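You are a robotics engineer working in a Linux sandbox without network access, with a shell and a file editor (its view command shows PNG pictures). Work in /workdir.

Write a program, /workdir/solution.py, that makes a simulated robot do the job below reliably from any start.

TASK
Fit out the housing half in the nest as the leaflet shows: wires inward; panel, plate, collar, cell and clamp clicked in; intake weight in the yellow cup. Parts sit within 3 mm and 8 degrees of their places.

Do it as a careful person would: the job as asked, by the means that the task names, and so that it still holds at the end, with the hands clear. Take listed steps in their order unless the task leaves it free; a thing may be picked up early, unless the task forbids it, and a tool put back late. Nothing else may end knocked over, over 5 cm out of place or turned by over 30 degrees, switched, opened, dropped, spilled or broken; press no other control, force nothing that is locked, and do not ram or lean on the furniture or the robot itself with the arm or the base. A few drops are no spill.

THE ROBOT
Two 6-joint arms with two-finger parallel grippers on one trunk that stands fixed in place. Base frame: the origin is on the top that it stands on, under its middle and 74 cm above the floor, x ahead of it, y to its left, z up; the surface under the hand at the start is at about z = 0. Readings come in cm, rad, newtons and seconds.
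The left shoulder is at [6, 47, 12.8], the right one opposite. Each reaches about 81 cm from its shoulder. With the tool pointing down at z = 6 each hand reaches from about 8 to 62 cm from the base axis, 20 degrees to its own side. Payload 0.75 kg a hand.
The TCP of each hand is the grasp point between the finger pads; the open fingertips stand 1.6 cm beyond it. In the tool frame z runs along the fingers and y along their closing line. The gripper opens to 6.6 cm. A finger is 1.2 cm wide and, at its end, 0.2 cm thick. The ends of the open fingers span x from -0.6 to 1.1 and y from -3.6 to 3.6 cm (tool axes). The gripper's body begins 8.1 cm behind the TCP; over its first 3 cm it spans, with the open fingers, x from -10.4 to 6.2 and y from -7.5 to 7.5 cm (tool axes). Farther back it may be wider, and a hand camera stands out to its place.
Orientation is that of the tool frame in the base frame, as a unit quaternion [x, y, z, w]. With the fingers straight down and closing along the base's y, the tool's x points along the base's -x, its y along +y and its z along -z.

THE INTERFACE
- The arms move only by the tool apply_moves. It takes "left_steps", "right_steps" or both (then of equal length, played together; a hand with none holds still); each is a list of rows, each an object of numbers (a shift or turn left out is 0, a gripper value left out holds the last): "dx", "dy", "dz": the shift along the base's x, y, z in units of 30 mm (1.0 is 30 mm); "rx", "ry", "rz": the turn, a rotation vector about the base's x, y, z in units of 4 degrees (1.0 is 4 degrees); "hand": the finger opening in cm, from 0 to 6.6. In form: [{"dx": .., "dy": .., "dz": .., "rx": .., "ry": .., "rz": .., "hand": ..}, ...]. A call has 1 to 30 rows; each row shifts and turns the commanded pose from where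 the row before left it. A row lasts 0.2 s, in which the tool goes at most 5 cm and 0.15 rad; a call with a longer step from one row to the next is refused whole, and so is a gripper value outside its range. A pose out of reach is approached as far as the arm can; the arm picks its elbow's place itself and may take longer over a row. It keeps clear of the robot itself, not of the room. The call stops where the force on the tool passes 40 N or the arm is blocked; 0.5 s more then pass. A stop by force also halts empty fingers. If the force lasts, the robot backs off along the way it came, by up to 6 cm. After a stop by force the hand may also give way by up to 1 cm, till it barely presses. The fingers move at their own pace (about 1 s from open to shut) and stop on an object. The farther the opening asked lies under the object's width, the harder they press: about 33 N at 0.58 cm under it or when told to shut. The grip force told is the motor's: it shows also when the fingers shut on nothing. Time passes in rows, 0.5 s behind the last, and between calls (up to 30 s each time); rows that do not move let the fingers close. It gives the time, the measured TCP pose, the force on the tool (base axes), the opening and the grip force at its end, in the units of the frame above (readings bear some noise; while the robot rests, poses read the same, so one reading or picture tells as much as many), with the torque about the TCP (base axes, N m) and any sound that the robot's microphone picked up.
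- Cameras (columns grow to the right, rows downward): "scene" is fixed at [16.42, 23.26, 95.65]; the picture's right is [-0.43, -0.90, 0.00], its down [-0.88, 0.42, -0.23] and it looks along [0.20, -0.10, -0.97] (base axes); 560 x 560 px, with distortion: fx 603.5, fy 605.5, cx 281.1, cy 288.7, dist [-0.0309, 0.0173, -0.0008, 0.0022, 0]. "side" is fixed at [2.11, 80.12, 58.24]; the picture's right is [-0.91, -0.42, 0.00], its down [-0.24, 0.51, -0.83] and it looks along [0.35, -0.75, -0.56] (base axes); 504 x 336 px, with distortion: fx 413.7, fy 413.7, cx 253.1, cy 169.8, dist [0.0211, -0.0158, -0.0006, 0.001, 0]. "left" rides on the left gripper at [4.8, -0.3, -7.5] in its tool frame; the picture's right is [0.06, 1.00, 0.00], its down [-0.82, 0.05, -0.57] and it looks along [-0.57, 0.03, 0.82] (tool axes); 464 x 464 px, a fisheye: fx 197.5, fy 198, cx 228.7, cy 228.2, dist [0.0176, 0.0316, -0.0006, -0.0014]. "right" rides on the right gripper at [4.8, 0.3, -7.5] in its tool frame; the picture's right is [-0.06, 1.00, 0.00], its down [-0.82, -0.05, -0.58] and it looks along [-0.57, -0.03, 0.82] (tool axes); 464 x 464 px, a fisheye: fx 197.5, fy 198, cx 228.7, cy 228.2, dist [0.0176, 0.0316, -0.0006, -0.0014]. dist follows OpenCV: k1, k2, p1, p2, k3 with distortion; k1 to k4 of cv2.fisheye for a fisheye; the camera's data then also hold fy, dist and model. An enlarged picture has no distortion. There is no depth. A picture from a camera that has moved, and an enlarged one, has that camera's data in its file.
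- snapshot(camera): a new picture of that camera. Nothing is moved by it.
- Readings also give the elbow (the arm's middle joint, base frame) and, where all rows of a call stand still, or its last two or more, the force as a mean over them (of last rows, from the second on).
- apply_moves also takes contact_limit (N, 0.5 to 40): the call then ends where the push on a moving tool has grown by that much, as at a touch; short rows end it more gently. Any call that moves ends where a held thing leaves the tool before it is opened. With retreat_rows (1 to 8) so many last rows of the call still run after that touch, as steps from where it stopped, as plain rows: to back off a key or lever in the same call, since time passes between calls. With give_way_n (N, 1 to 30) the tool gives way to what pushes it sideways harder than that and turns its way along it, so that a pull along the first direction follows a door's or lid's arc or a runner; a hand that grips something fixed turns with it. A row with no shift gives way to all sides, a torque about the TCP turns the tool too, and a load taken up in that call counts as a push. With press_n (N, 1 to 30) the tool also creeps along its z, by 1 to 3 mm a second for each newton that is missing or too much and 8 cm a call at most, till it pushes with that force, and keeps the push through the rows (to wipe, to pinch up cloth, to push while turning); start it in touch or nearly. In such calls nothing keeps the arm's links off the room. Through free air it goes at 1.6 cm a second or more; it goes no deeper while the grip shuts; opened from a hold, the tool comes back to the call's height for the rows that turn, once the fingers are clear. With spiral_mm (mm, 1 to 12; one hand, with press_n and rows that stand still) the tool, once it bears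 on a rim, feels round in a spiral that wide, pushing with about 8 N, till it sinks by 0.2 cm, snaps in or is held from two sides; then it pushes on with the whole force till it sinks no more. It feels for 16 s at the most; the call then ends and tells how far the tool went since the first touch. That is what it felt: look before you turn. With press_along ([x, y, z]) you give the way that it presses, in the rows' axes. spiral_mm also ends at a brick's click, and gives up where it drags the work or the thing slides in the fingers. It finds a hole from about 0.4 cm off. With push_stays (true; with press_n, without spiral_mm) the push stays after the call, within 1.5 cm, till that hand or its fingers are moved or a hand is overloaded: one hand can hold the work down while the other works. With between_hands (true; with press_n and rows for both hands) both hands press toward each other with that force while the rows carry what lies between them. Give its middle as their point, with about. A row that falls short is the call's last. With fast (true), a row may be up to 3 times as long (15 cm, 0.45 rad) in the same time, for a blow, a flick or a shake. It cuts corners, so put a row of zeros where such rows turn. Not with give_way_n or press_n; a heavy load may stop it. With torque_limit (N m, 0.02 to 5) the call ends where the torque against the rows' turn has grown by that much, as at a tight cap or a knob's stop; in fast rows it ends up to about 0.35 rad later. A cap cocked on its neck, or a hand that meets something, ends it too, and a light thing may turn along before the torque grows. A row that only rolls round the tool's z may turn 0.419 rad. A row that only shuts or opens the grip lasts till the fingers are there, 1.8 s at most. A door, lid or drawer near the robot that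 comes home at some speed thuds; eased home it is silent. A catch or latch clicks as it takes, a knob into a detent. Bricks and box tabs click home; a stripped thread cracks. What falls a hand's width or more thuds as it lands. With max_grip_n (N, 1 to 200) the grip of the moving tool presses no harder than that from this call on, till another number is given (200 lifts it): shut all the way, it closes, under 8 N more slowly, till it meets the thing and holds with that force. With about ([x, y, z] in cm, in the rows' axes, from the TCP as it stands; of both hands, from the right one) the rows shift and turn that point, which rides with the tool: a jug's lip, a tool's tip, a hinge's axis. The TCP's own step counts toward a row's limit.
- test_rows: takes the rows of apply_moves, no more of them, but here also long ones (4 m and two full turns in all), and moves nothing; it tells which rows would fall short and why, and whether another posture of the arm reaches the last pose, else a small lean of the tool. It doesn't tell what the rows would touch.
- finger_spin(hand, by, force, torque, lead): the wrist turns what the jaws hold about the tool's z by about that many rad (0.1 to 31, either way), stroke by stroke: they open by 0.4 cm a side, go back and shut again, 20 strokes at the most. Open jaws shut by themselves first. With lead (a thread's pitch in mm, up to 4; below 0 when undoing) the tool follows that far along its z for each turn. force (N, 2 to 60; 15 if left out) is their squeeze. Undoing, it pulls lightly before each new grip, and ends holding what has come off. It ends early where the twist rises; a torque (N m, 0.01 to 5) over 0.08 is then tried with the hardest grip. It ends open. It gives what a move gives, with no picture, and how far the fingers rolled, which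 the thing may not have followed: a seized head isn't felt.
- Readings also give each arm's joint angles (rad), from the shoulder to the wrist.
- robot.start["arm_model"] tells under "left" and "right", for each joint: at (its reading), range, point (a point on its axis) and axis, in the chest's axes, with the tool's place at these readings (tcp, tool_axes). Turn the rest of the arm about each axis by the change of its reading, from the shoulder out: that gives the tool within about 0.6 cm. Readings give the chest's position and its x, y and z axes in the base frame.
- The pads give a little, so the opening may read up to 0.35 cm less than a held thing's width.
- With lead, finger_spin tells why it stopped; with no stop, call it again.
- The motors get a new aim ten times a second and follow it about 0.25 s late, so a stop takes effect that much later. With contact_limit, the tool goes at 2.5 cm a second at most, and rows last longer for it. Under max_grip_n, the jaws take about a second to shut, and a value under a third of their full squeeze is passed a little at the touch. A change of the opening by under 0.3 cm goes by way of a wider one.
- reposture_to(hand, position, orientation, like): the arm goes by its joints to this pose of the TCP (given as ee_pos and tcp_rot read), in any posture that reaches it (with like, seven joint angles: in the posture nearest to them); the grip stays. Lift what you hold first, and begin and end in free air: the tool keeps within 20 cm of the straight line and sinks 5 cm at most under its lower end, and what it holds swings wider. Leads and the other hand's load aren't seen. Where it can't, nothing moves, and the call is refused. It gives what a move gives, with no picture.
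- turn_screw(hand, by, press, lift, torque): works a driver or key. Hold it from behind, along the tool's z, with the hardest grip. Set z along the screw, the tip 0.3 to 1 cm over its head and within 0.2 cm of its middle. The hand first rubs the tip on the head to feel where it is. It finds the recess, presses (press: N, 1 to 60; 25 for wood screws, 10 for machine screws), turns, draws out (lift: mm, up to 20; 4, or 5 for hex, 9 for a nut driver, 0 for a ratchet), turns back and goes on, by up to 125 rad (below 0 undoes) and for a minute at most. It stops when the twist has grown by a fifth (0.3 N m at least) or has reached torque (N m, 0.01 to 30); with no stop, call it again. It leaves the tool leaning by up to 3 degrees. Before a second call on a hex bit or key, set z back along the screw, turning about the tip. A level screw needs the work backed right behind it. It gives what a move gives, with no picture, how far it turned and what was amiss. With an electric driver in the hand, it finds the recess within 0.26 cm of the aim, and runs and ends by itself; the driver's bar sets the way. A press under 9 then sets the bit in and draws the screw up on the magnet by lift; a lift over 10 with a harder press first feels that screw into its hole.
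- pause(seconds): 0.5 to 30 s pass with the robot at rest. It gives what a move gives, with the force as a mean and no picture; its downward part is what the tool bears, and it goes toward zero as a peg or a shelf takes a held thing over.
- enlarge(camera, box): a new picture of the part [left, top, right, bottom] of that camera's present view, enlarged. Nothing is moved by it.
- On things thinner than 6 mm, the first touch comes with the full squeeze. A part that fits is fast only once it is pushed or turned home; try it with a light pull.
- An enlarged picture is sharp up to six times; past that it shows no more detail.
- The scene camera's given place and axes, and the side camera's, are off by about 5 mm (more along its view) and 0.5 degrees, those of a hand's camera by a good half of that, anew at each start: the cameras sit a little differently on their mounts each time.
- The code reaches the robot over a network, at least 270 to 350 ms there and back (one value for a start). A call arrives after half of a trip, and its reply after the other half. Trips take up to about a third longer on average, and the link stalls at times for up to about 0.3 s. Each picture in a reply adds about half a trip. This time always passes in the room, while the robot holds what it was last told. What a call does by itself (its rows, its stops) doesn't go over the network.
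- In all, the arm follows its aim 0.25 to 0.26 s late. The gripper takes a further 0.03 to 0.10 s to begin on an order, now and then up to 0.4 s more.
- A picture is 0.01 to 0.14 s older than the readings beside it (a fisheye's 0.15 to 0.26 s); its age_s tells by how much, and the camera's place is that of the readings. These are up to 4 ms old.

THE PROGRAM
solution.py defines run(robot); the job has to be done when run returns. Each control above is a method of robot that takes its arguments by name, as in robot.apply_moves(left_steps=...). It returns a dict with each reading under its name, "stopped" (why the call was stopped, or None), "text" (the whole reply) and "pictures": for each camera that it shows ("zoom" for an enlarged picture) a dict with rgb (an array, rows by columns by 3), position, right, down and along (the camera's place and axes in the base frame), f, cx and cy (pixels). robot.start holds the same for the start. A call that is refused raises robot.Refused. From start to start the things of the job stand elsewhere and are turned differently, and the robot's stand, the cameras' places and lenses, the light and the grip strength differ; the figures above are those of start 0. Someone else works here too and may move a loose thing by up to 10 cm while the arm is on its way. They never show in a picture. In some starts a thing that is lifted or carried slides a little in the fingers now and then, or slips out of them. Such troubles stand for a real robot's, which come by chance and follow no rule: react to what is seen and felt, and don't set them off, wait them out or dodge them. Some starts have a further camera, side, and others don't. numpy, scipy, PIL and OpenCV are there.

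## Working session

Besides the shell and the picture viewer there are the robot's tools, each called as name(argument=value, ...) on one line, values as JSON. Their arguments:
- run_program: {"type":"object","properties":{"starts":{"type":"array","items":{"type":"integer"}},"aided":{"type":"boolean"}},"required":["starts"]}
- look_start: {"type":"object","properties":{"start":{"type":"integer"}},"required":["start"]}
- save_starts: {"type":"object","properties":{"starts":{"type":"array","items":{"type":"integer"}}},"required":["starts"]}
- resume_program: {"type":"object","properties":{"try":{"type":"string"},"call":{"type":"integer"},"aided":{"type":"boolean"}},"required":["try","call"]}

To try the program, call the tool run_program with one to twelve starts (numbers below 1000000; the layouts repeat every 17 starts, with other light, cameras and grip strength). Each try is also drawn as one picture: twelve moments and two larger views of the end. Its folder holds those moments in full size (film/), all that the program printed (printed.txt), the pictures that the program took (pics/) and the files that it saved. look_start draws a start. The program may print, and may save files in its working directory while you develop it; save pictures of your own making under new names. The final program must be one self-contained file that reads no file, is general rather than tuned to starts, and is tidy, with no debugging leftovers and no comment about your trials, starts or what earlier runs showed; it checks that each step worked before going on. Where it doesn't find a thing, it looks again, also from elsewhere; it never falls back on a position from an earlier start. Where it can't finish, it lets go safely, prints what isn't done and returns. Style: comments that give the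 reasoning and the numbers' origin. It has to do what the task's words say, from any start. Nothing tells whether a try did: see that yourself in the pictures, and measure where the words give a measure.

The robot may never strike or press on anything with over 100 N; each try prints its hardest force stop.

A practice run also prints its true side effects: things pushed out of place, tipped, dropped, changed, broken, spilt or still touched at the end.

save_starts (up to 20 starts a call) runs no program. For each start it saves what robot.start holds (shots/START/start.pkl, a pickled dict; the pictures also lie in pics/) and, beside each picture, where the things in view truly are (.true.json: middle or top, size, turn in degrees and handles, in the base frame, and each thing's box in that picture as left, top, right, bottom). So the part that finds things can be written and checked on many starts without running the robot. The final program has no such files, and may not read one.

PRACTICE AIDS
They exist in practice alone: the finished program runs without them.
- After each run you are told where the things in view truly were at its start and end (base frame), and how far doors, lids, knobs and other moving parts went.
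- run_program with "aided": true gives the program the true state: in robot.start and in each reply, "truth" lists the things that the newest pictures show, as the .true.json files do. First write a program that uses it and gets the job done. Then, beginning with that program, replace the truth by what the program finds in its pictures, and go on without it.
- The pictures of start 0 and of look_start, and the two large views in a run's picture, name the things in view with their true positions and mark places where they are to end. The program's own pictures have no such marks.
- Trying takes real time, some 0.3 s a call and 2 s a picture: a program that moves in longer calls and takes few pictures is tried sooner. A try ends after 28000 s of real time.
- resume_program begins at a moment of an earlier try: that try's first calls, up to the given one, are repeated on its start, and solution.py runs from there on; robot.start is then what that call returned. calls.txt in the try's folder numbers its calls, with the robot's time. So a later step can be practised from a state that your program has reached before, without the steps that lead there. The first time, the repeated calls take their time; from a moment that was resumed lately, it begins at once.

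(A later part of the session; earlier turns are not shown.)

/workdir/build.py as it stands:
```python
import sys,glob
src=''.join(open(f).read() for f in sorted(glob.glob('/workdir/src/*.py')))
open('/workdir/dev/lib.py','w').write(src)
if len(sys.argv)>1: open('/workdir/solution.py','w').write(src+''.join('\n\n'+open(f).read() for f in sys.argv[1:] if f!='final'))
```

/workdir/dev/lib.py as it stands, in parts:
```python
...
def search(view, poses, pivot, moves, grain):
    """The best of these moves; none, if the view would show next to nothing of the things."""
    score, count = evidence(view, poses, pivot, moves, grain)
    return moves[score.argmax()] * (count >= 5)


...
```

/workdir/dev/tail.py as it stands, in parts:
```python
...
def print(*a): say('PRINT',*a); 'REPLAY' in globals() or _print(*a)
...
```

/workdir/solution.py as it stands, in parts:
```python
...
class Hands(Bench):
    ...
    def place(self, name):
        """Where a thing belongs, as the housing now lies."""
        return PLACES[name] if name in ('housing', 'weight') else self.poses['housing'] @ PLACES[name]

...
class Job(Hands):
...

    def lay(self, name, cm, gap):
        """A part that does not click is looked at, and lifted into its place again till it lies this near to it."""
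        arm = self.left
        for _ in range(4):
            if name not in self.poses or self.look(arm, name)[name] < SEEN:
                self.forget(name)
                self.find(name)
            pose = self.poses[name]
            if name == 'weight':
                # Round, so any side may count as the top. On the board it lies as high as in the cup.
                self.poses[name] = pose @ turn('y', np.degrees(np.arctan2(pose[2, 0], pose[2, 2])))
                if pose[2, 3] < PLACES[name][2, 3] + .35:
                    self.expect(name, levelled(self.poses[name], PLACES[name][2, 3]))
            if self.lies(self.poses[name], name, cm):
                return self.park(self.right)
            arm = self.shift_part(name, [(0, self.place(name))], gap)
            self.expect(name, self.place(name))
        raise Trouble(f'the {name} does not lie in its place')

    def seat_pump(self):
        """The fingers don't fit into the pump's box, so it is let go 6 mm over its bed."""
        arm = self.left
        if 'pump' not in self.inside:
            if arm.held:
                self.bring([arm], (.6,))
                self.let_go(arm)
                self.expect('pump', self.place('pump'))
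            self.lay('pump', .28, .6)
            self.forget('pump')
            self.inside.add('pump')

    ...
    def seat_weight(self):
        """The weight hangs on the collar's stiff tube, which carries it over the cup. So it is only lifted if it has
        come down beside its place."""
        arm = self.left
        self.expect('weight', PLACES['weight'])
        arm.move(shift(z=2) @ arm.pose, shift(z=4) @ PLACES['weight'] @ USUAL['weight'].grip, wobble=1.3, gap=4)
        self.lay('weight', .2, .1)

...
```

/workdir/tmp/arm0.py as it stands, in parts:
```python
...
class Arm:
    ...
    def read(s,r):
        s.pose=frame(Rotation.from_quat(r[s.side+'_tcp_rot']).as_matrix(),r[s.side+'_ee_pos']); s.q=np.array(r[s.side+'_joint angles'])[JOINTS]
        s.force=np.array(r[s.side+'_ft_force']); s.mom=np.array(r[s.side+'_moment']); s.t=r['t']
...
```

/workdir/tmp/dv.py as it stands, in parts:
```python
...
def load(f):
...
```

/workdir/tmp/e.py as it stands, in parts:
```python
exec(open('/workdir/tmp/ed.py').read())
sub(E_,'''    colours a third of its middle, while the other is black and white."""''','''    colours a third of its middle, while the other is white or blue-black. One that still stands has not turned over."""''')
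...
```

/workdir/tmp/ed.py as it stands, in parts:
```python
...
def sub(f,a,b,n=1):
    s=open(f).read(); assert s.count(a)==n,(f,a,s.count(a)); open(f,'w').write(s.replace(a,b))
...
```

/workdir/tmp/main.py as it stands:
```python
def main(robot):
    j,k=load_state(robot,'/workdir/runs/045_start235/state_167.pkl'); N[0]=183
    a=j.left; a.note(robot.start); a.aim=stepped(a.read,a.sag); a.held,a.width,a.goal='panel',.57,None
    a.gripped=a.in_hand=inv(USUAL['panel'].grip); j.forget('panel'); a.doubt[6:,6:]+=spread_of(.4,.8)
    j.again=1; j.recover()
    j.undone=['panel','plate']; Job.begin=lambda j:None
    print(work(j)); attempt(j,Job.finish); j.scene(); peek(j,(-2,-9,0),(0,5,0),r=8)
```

```bash
cd /workdir && cat > tmp/wb.py <<'E'
import sys,glob,pickle,re,numpy as np
np.set_printoptions(precision=2,suppress=True)
R=[]
for pat in sys.argv[1:]:
  for d in sorted(glob.glob(f'/workdir/runs/{pat}*')):
    try: calls=pickle.load(open(d+'/calls.pkl','rb'))
    except Exception as e: continue
    tr=[c[2]['truth'] for c in calls if isinstance(c[2],dict) and c[2].get('truth') and c[0]=='snapshot' and c[1]['camera']=='scene']
    L=open(d+'/log.txt').read().split('\n')
    s=[l for l in L if ' v3 housing' in l and 'weight' in l]; h=[l for l in L if ' v2 housing' in l and 'weight' in l]
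    if not s or not tr: continue
    g=lambda l:np.array(re.search(r'weight \S+ \[([^\]]*)\]',l).group(1).split(),float)
    t=[t for t in tr[-1] if t['name']=='piped intake weight'][0]
    p=[t for t in tr[-1] if t['name']=='leaded pump'][0]
    tt=np.array(t['centre'])-[29.5,-3.64,1.7]
    a,b=g(s[-1]),g(h[-1])
    print(d[-12:],'true',tt,t['yaw'],t['tilt'],'survey',a[:2]-[-6,-14.1],'hand',b[:2]-[-6,-14.1],len(h),'pump',np.array(p['centre'])-[35.5,9.7,3],p['yaw'],p['tilt']); R.append(np.r_[tt[:2],a[:2]-[-6,-14.1]])
R=np.array(R); print((R[:,:2]-R[:,2:]).mean(0),(R[:,:2]-R[:,2:]).std(0))
E
python3 tmp/wb.py 041 044 045
```

```text
041_start200 true [0.1  0.04 0.  ] 91.0 0 survey [0.18 0.08] hand [ 0.16 -0.06] 7 pump [0.  0.2 0. ] -90.0 0
041_start201 true [ 0.2  -0.06  0.  ] 90.0 0 survey [ 0.18 -0.03] hand [ 0.16 -0.01] 6 pump [0.1 0.1 0. ] -90.0 0
041_start202 true [ 0.   -0.06  0.  ] 92.0 0 survey [ 0.05 -0.06] hand [ 0.18 -0.1 ] 1 pump [-0.2  0.   0. ] -91.0 0
041_start203 true [0.1  0.04 0.  ] 92.0 0 survey [0.13 0.08] hand [0.16 0.  ] 1 pump [ 0.   0.2 -0.1] -91.0 0
041_start204 true [0.1  0.04 0.  ] 92.0 0 survey [0.17 0.06] hand [0.19 0.01] 10 pump [-0.1  0.1  0. ] -90.0 0
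041_start205 true [0.   0.04 0.  ] 91.0 0 survey [ 0.05 -0.02] hand [ 0.07 -0.04] 1 pump [0.  0.1 0. ] -90.0 0
041_start206 true [ 0.   -0.16  0.  ] 90.0 0 survey [ 0.05 -0.09] hand [-0.07 -0.07] 6 pump [0. 0. 0.] -90.0 0
041_start207 true [-0.1   0.04  0.  ] 90.0 0 survey [-0.07 -0.02] hand [-0.01 -0.02] 1 pump [-0.1  0.   0. ] -91.0 0
041_start208 true [0.1  0.14 0.  ] 92.0 0 survey [0.12 0.11] hand [ 0.18 -0.04] 1 pump [-0.1  0.1  0. ] -91.0 0
041_start209 true [0.   0.04 0.  ] 93.0 0 survey [0.08 0.03] hand [ 0.1  -0.03] 1 pump [-0.1  0.1  0. ] -91.0 0
041_start211 true [ 0.2  -0.06  0.  ] 91.0 0 survey [ 0.23 -0.01] hand [0.05 0.04] 5 pump [0.  0.1 0. ] -90.0 0
044_start212 true [ 0.   -0.06  0.  ] 88.0 1 survey [ 0.04 -0.08] hand [-0.05 -0.11] 6 pump [0.2 0.  0. ] -90.0 0
044_start213 true [0.1  0.04 0.  ] 91.0 0 survey [0.12 0.05] hand [ 0.06 -0.03] 5 pump [-0.1  0.1  0. ] -90.0 0
044_start214 true [-0.1  -0.16  0.  ] 89.0 0 survey [-0.03 -0.12] hand [-0.03 -0.11] 6 pump [0. 0. 0.] -89.0 0
044_start215 true [ 0.2  -0.16  0.  ] 91.0 0 survey [ 0.22 -0.11] hand [ 0.16 -0.11] 1 pump [0. 0. 0.] -90.0 0
044_start216 true [0.   0.04 0.  ] 91.0 0 survey [0.05 0.  ] hand [0.06 0.01] 1 pump [-0.1  0.1  0. ] -90.0 0
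044_start217 true [ 0.1  -0.06  0.  ] 90.0 0 survey [ 0.16 -0.1 ] hand [ 0.18 -0.1 ] 1 pump [0. 0. 0.] -89.0 0
044_start219 true [ 0.1  -0.16  0.  ] 90.0 0 survey [ 0.12 -0.15] hand [ 0.12 -0.16] 16 pump [0.1 0.  0. ] -89.0 0
044_start220 true [ 0.   -0.16  0.  ] 90.0 0 survey [ 0.05 -0.04] hand [ 0.02 -0.11] 12 pump [0. 0. 0.] -89.0 0
044_start221 true [ 0.2  -0.06  0.  ] 90.0 0 survey [ 0.19 -0.01] hand [ 0.17 -0.03] 6 pump [0.1 0.1 0. ] -90.0 0
044_start222 true [ 0.   -0.06  0.  ] 91.0 0 survey [ 0.05 -0.02] hand [0.13 0.07] 5 pump [-0.1  0.1  0. ] -90.0 0
044_start223 true [0.   0.04 0.  ] 91.0 0 survey [0.01 0.09] hand [0.04 0.02] 1 pump [-0.1  0.1  0. ] -90.0 0
045_start224 true [0.   0.04 0.  ] 89.0 0 survey [-0.03  0.  ] hand [-0.06  0.  ] 6 pump [0.1 0.2 0. ] -91.0 0
045_start225 true [0.1  0.04 0.  ] 92.0 0 survey [0.08 0.07] hand [0.09 0.01] 6 pump [0.  0.1 0. ] -91.0 0
045_start226 true [0.1  0.04 0.  ] 93.0 0 survey [0.15 0.08] hand [ 0.18 -0.05] 19 pump [-0.1  0.1  0. ] -90.0 0
045_start227 true [0.   0.04 0.  ] 91.0 0 survey [0.04 0.1 ] hand [ 0.04 -0.03] 7 pump [-0.1  0.1  0. ] -91.0 0
045_start228 true [ 0.2  -0.16  0.  ] 91.0 0 survey [ 0.19 -0.11] hand [ 0.16 -0.07] 1 pump [0. 0. 0.] -89.0 0
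045_start229 true [ 0.1  -0.16  0.  ] 91.0 0 survey [ 0.14 -0.17] hand [-0.02 -0.12] 6 pump [-0.1  0.   0. ] -90.0 0
045_start230 true [ 0.1  -0.06  0.  ] 89.0 0 survey [ 0.08 -0.05] hand [0.03 0.01] 6 pump [0.2 0.  0. ] -90.0 0
045_start231 true [0.1  0.04 0.  ] 92.0 0 survey [0.13 0.02] hand [ 0.16 -0.01] 1 pump [-0.1  0.2  0. ] -90.0 0
045_start232 true [0.   0.04 0.  ] 90.0 0 survey [0.03 0.04] hand [ 0.02 -0.01] 5 pump [0.  0.2 0. ] -90.0 0
045_start233 true [ 0.1  -0.16  0.  ] 90.0 0 survey [ 0.1 -0.1] hand [ 0.06 -0.03] 6 pump [0.1 0.  0. ] -90.0 0
045_start234 true [0.2  0.04 0.  ] 92.0 0 survey [0.19 0.  ] hand [ 0.19 -0.07] 7 pump [-0.1  0.2  0. ] -90.0 0
[-0.03 -0.02] [0.03 0.04]
```

```bash
cd /workdir && cp -r src src_v10 && python3 - <<'E'
exec(open('tmp/ed.py').read())
sub(G,'''    def lay(self, name, cm, gap):
        """A part that does not click is looked at, and lifted into its place again till it lies this near to it."""
        arm = self.left
        for _ in range(4):
''','''    def lay(self, name, limits, gap):
        """A part that does not click is looked at, and lifted into its place again till it lies near enough to it.
        Each look has its own limit (cm)."""
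        arm = self.left
        for cm in limits:
''')
sub(G,"self.lay('pump', .28, .6)","self.lay('pump', [.28] * 4, .6)")
sub(G,'''come down beside its place."""''','''come down beside its place. The tube may spring it back, so the limit grows to just under the inspection's."""''')
sub(G,"self.lay('weight', .2, .1)","self.lay('weight', (.2, .22, .24, .24), .1)")
E
echo 'def main(robot): whole(robot)' > tmp/main.py; python3 build.py final; awk 'length>125' solution.py | head; python3 -c "import ast;ast.parse(open('solution.py').read())"; wc -l solution.py; grep -n "open(\|pickle\|truth" solution.py; cat src/b_vision.py
```

```text
1864 solution.py


# ---------------------------------------------------------------- seeing
# A thing is found by laying the edges of its model over the pictures. Each edge names a tint: a measure
# of colour that is greater on its inner side than on its outer side.
def blackness(rgb):
    """Black is dark and has no hue, while the mat is as dark but green, in the shade too. Red against blue counts
    less, for a warm or cool cast shifts it. Past 85, about where the mat lies, all is equally far from black."""
    red, green, blue = cv2.split(cv2.GaussianBlur(rgb, (0, 0), .7))
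    grey = (red + green + blue) / 3
    return -np.minimum(np.hypot(250 * (green - grey), 55 * (red - blue)) / (grey + 15) + grey / 2, 85)


def mix(*weights):
    return lambda rgb: rgb @ np.float32(weights)


TINTS = dict(blue=mix(-1, 0, 1), brown=mix(1, -.5, -.5), yellow=mix(0, 1, -1), dark=mix(-.5, -.5, 0), black=blackness,
             white=lambda rgb: rgb.min(2), grey=lambda rgb: -np.ptp(rgb, axis=2),
             purple=lambda rgb: np.maximum(rgb[..., 2] - rgb[..., 1], 0))
STEP = 25  # grey levels; no edge counts for more, so that many fair edges outweigh a few glaring ones
Edges = namedtuple('Edges', 'points normals tints names')
# The things named may move together, by a twist in the frame `pivot` that has the covariance `spread`.
Freedom = namedtuple('Freedom', 'names pivot spread')
Match = namedtuple('Match', 'poses shares counts moves spreads')


class View:
    """A picture with its lens and the pose of its camera."""

    def __init__(self, picture):
        self.rgb = picture['rgb']
        self.focal = np.array([picture['f'], picture.get('fy', picture['f'])])
        self.centre = np.array([picture['cx'], picture['cy']])
        self.dist = picture.get('dist')
        self.fisheye = picture.get('model') == 'fisheye'
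        u, _, v = np.linalg.svd(np.column_stack([picture[k] for k in ('right', 'down', 'along')]))
        self.told = self.pose = frame(u @ v, picture['position'])
        self.hiders = []  # (model, pose) of things that only stand in the way
        self.channels = {}

    def channel(self, tint, blur=0):
        """The picture in one tint, blurred by so many pixels."""
        key = tint, round(blur, 1)
        if key not in self.channels:
            self.channels[key] = (cv2.GaussianBlur(self.channel(tint), (0, 0), blur) if key[1]
                                  else TINTS[tint](np.float32(self.rgb)))
        return self.channels[key]

    def project(self, points):
        """The pixels of these points, by OpenCV's lens models."""
        seen, k = put(inv(self.pose), points), self.dist
        if self.fisheye:
            radius = np.hypot(seen[..., 0], seen[..., 1]) + 1e-9
            angle = np.arctan2(radius, seen[..., 2])
            flat = seen[..., :2] * (angle * np.polyval([*k[3::-1], 1], angle ** 2) / radius)[..., None]
        else:
            flat = seen[..., :2] / np.maximum(seen[..., 2:], 1e-2)
            if k is not None:
                x, y = flat[..., 0], flat[..., 1]
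                r2 = x * x + y * y
                gain = np.polyval([k[4], k[1], k[0], 1], r2)
                flat = np.stack([x * gain + 2 * k[2] * x * y + k[3] * (r2 + 2 * x * x),
                                 y * gain + 2 * k[3] * x * y + k[2] * (r2 + 2 * y * y)], -1)
        return flat * self.focal + self.centre

    def shows(self, pixels):
        inside = ((pixels > 4) & (pixels < np.array(self.rgb.shape[1::-1]) - 5)).all(-1)
        # A fisheye's picture is a disc that just fits the frame.
        return inside & (not self.fisheye or np.linalg.norm(pixels - self.centre, axis=-1) < .475 * len(self.rgb))

    def scale(self, points):
        """Pixels for a centimetre at these points."""
        return self.focal[0] / np.median(np.linalg.norm(np.atleast_2d(points) - self.pose[:3, 3], axis=1))


def sample(image, pixels):
    pixels = pixels.astype(np.float32)
    return cv2.remap(image, pixels[..., 0], pixels[..., 1], cv2.INTER_LINEAR, borderMode=cv2.BORDER_REPLICATE)


def along_path(path, eye, spacing, least):
    """Points on a path that look evenly spread from the eye, and its direction at each."""
    legs = np.diff(path, axis=0)
    run = np.r_[0, np.cumsum(np.linalg.norm(np.cross(legs, unit(path[1:] - eye)), axis=1) + 1e-9)]
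    count = max(int(run[-1] / spacing), least)
    at = (np.arange(count) + .5) * run[-1] / count
    leg = np.searchsorted(run, at) - 1
    return path[leg] + legs[leg] * ((at - run[leg]) / np.diff(run)[leg])[:, None], unit(legs[leg])


class Body:
    """A convex piece. With a tint, its outline is an edge where `keep` says so. It hides what is behind it,
    and, unless it is hollow, what is in it."""

    def __init__(self, corners, tint=None, keep=None, hollow=False):
        self.corners, self.tint, self.keep, self.hollow = np.asarray(corners, float), tint, keep, hollow
        self.planes = np.unique(ConvexHull(self.corners).equations.round(5), axis=0)
        self.middle = self.corners.mean(0)

    def edge(self, eye, spacing):
        """Points on the outline, with its direction, the way out, and whether each counts."""
        rays = self.corners - eye
        ahead = unit(self.middle - eye)
        across = np.linalg.svd(ahead[None])[2][1:]
        flat = rays @ across.T / np.maximum(rays @ ahead, 1e-2)[:, None]
        rim = cv2.convexHull(np.float32(1000 * flat), returnPoints=False)[:, 0]
        points, tangent = along_path(self.corners[np.r_[rim, rim[0]]], eye, spacing, 8)
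        outward = unit(np.cross(tangent, points - eye))
        outward *= np.sign(((points - self.middle) * outward).sum(1))[:, None]
        return points, tangent, outward, self.keep(points, eye) if self.keep else np.ones(len(points), bool)

    def crossed(self, points, eye, margin, first):
        """Which lines of sight pass through the body, from `first` cm in front of their point on."""
        height = points @ self.planes[:, :3].T + self.planes[:, 3] - margin
        slope = unit(eye - points) @ self.planes[:, :3].T + 1e-9
        meet = -height / slope
        enter = np.where(slope < 0, meet, first).max(1)
        leave = np.where(slope > 0, meet, np.inf).min(1)
        return (enter < leave) & (enter < np.linalg.norm(eye - points, axis=1)) & ~(self.hollow & (height < 0).all(1))


class Line:
    """The edge of a flat top, with the drop on its right. It counts only where it faces away
    from the eye, for on the near side top and flank have the same colour."""

    def __init__(self, corners, tint):
        self.corners, self.tint = np.asarray(corners, float), tint

    def edge(self, eye, spacing):
        points, tangent = along_path(self.corners, eye, spacing, 2)
        side, sight = unit(np.cross(tangent, UP)), unit(points - eye)
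        outward = unit(np.cross(tangent, sight))
        outward *= np.sign(((side + UP) * outward).sum(1))[:, None]
        return points, tangent, outward, ((side * sight).sum(1) > -.03) & (sight @ UP < 0)


class Ring:
    """The edge of a band round the y axis of a cylinder; the band ends toward +y or -y, as `way` says."""

    def __init__(self, corners, tint, way):
        self.corners, self.tint, self.way = np.vstack([corners, corners[:1]]), tint, way

    def edge(self, eye, spacing):
        points, tangent = along_path(self.corners, eye, spacing, 8)
        facing = (unit(points * [1, 0, 1]) * unit(eye - points)).sum(1)
        return points, tangent, np.tile([0., self.way, 0], (len(points), 1)), facing > .3


def edges_of(view, poses, spacing):
    """The edges that a view should show of the things at these poses, about `spacing` pixels apart."""
    eye, found = view.pose[:3, 3], []
    for name, pose in poses.items():
        local_eye = put(inv(pose), eye)
        for piece in MODELS[name]:
            if piece.tint:
                distance = np.linalg.norm(piece.corners - local_eye, axis=1).mean()
                points, tangent, outward, keep = piece.edge(local_eye, spacing * distance / view.focal[0])
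                found.append((put(pose, points[keep]), tangent[keep] @ pose[:3, :3].T, outward[keep] @ pose[:3, :3].T,
                              *(np.full(keep.sum(), label) for label in (piece.tint, name, id(piece)))))
    found = [np.concatenate(column) for column in zip(*found)]
    # An edge seen nearly end-on has no clear direction in the picture.
    keep = view.shows(view.project(found[0])) & (np.abs((unit(found[0] - eye) * found[1]).sum(1)) < .97)
    points, tangent, outward, tints, names, owner = (column[keep] for column in found)
    pixels, keep = view.project(points), np.ones(len(points), bool)
    normals = unit((view.project(points + .01 * tangent) - pixels)[:, ::-1] * [1, -1])
    normals *= np.sign((normals * (view.project(points + .01 * outward) - pixels)).sum(1))[:, None]
    for name, model, pose in [(n, MODELS[n], p) for n, p in poses.items()] + [('', *hider) for hider in view.hiders]:
        local, local_eye, own = put(inv(pose), points), put(inv(pose), eye), names == name
        for body in model:
            if isinstance(body, Body):
                # Pieces of one colour melt into one outline, whichever is in front. Other things hide with
                # 0.8 mm to spare, for their poses are no surer than that.
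                melts = own & (tints == body.tint)
                for which, margin, first in ((melts, -.01, -9), (own & ~melts, -.01, .1), (~own, .08, .3)):
                    which = which & keep & (~own if body.hollow else owner != id(body))
                    if which.any():
                        keep[which] = ~body.crossed(local[which], local_eye, margin, first)
    return Edges(points[keep], normals[keep], tints[keep], names[keep])


def nearest_steps(view, edges, reach):
    """For each edge point, the best step in its tint within `reach` pixels across it, and a weight."""
    blur = max(1, reach / 6)
    across = np.arange(-reach - 3 * blur, reach + 3 * blur + .01, .5)
    pixels, normals = view.project(edges.points), edges.normals
    profile = np.zeros((len(pixels), len(across)), np.float32)
    for tint in set(edges.tints):
        own = edges.tints == tint
        line = pixels[own, None] + across[:, None] * normals[own, None]
        for aside in (-1.2, 0, 1.2):
            profile[own] += sample(view.channel(tint), line + aside * normals[own, None, ::-1] * [1, -1]) / 3
    fall = -2 * gaussian_filter1d(profile, 2 * blur, axis=1, order=1)
    before, here, after = fall[:, :-2], fall[:, 1:-1], fall[:, 2:]
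    peaks = (here > before) & (here >= after) & (np.abs(across[1:-1]) <= reach)
    score = np.where(peaks, here * np.exp(-.5 * (across[1:-1] / reach) ** 2), 0)
    best = np.arange(len(pixels)), score.argmax(1)
    curve = np.minimum(before[best] - 2 * here[best] + after[best], -1e-6)
    offset = across[1:-1][best[1]] + .5 * np.clip(.5 * (before[best] - after[best]) / curve, -1, 1)
    # The grain makes falls of up to about 2 grey levels a pixel.
    weight = np.clip((np.where(score[best] > 0, here[best], 0) * blur - 2) / 5, 0, 1)
    return pixels + normals * offset[:, None], weight


def evidence(view, poses, pivot, moves, grain):
    """How well the view shows these things after each of many moves (twists in the frame `pivot`, about
    `grain` cm apart): the sum of the steps across their edges, and the number of edge points."""
    width = max(1, grain * view.scale([pose[:3, 3] for pose in poses.values()]))
    edges = edges_of(view, poses, 1.5 * width)
    turns = Rotation.from_rotvec(moves[:, 3:]).as_matrix()
    score, stride = np.zeros(len(moves)), len(edges.points) // 300 + 1
    for tint in set(edges.tints[::stride]):
        own = np.flatnonzero(edges.tints[::stride] == tint) * stride
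        image = view.channel(tint, .5 * width)
        local = put(inv(pivot), edges.points[own])
        pixels = view.project(put(pivot, local @ turns.transpose(0, 2, 1) + moves[:, None, :3]))
        aside = .8 * width * edges.normals[own]
        score += np.clip(sample(image, pixels - aside) - sample(image, pixels + aside), -STEP, STEP).sum(1)
    return score, len(edges.points[::stride])


def search(view, poses, pivot, moves, grain):
    """The best of these moves; none, if the view would show next to nothing of the things."""
    score, count = evidence(view, poses, pivot, moves, grain)
    return moves[score.argmax()] * (count >= 5)


def hunt(views, name, guesses, shifts, grain):
    """Guesses at a thing's pose, each after the shift (in the first camera's axes) that suits the views best,
    in the order of their merit. Dividing by the root of the count is fair to long and short outlines."""
    axes, ranked = views[0].pose[:3, :3], []
    for guess in guesses:
        scores, counts = zip(*(evidence(view, {name: guess}, frame(axes), shifts, grain) for view in views))
        score = np.sum(scores, axis=0) / np.sqrt(sum(counts) + 1)
        ranked.append((score.max(), shift(*axes @ shifts[score.argmax(), :3]) @ guess))
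    return [pose for _, pose in sorted(ranked, key=lambda entry: -entry[0])]


def lattice(spans, steps):
    """All twists within +-spans, at these steps."""
    axes = [np.arange(-round(span / step), round(span / step) + 1) * step for span, step in zip(spans, steps)]
    return np.stack(np.meshgrid(*axes), -1).reshape(-1, 6)


def fit(views, poses, freedoms, reaches, moves=None):
    """Move the things, as their freedoms allow, till their edges lie on those of the views. `reaches` are the
    ever shorter distances (cm) at which edges are sought. A thing's share is that of its edges that agree."""
    def placed(moves):
        now = dict(poses)
        for (names, pivot, _), move in zip(freedoms, moves):
            now.update({name: pivot @ twist(move) @ inv(pivot) @ now[name] for name in names})
        return now

    moves = np.zeros((len(freedoms), 6)) if moves is None else np.array(moves)
    stiffness = block_diag(*(np.linalg.inv(freedom.spread) for freedom in freedoms))
    for reach in reaches:
        then, marks = placed(moves), []
        for view in views:
            edges = edges_of(view, then, 4)
            if len(edges.points):
                scale = view.scale(edges.points)
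                pixels = np.clip(reach * scale, 2, 30)
                marks.append((view, edges, scale, pixels, *nearest_steps(view, edges, pixels)))
        for _ in range(3):
            now, information, pull = placed(moves), stiffness.copy(), stiffness @ moves.ravel()
            agreeing, expected = Counter(), Counter()
            for view, edges, scale, pixels, hits, weight in marks:
                points = edges.points.copy()
                for name in poses:
                    points[edges.names == name] = put(now[name] @ inv(then[name]), points[edges.names == name])
                miss, *nudged = (((view.project(points + nudge) - hits) * edges.normals).sum(1)
                                 for nudge in 1e-3 * np.eye(4, 3, -1))
                rise = (np.transpose(nudged) - miss[:, None]) / 1e-3
                slope = np.hstack([part @ pivot[:3, :3] * np.isin(edges.names, list(names))[:, None]
                                   for names, pivot, _ in freedoms
                                   for part in (rise, np.cross(points - pivot[:3, 3], rise))])
                # Edges are good to half a pixel, models to 0.2 mm; neighbours on an edge err together.
                noise = max(np.hypot(.5, .02 * scale), pixels / 3)
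                trust = .3 * weight / (1 + (miss / noise) ** 2) ** 2 / noise ** 2
                information += slope.T * trust @ slope
                pull += slope.T @ (trust * miss)
                agreeing.update(edges.names[(weight > .2) & (np.abs(miss) < np.hypot(1, .05 * scale))])
                expected.update(edges.names)
            moves = moves - np.linalg.solve(information, pull).reshape(-1, 6)
    spread = np.linalg.inv(information)
    return Match(placed(moves), {name: agreeing[name] / max(expected[name], 1) for name in poses}, agreeing, moves,
                 [spread[i:i + 6, i:i + 6] for i in range(0, len(spread), 6)])


def fullest(matches):
    """The match in which most edges agree."""
    return max(matches, key=lambda match: match.counts.total())


def fit_best(views, name, guesses, spread, reaches):
    """One thing's pose and share, from the guess that ends best: most edges that agree, and few that do not.
    The spread is about the thing's own origin, in the outer axes."""
    matches = [fit(views, {name: pose}, [Freedom([name], shift(*pose[:3, 3]), spread)], reaches) for pose in guesses]
    best = max(matches, key=lambda match: match.counts[name] * match.shares[name] ** 2)
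    return best.poses[name], best.shares[name]


def spread_of(cm, degrees):
    """The covariance of a twist with these standard deviations."""
    return np.diag(np.r_[np.broadcast_to(cm, 3), np.radians(np.broadcast_to(degrees, 3))] ** 2)


def spots(view, tint, shape, height, area, cell, turns, most):
    """The likeliest level poses, best first, of a flat shape that stands out in a tint at this height.
    `shape` lists polygons, each with 1 (solid) or 0 (a hole); `area` is (x0, x1, y0, y1)."""
    xs, ys = np.arange(area[0], area[1], cell), np.arange(area[2], area[3], cell)
    plan = np.stack(np.broadcast_arrays(xs[None], ys[:, None], height), -1)
    pixels = view.project(plan)
    image = sample(view.channel(tint, .4 * cell * view.scale(plan[len(ys) // 2, len(xs) // 2])), pixels)
    half = int(max(np.linalg.norm(polygon, axis=1).max() for polygon, _ in shape) / cell) + 5
    best, best_turn = np.full(image.shape, -np.inf), np.zeros(image.shape)
    for degrees in turns:
        mask = np.zeros((2 * half + 1,) * 2, np.uint8)
        for polygon, solid in shape:
            corners = np.array(polygon) @ turn('z', degrees)[:2, :2].T / cell + half
            cv2.fillPoly(mask, [np.int32(16 * corners)], solid, shift=4)
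        band = cv2.dilate(mask, np.ones((7, 7), np.uint8)) - mask
        means = [np.float32(part / part.sum()) for part in (mask, band)]
        inner, outer = (cv2.filter2D(image, -1, mean) for mean in means)
        # Contrast over the unevenness within and around (at least the grain's 5 grey levels): a stray bright
        # thing then scores low.
        uneven = sum(cv2.filter2D(image ** 2, -1, mean) for mean in means) - inner ** 2 - outer ** 2
        score = (inner - outer) / np.sqrt(np.maximum(uneven, 0) + 25)
        best_turn[score > best], best = degrees, np.maximum(score, best)
    best[~view.shows(pixels)] = -np.inf
    found = []
    for _ in range(most):
        row, column = np.unravel_index(best.argmax(), best.shape)
        found.append(shift(xs[column], ys[row], height) @ turn('z', best_turn[row, column]))
        best[np.hypot(xs - xs[column], (ys - ys[row])[:, None]) < .5 * half * cell] = -np.inf
    return found
```

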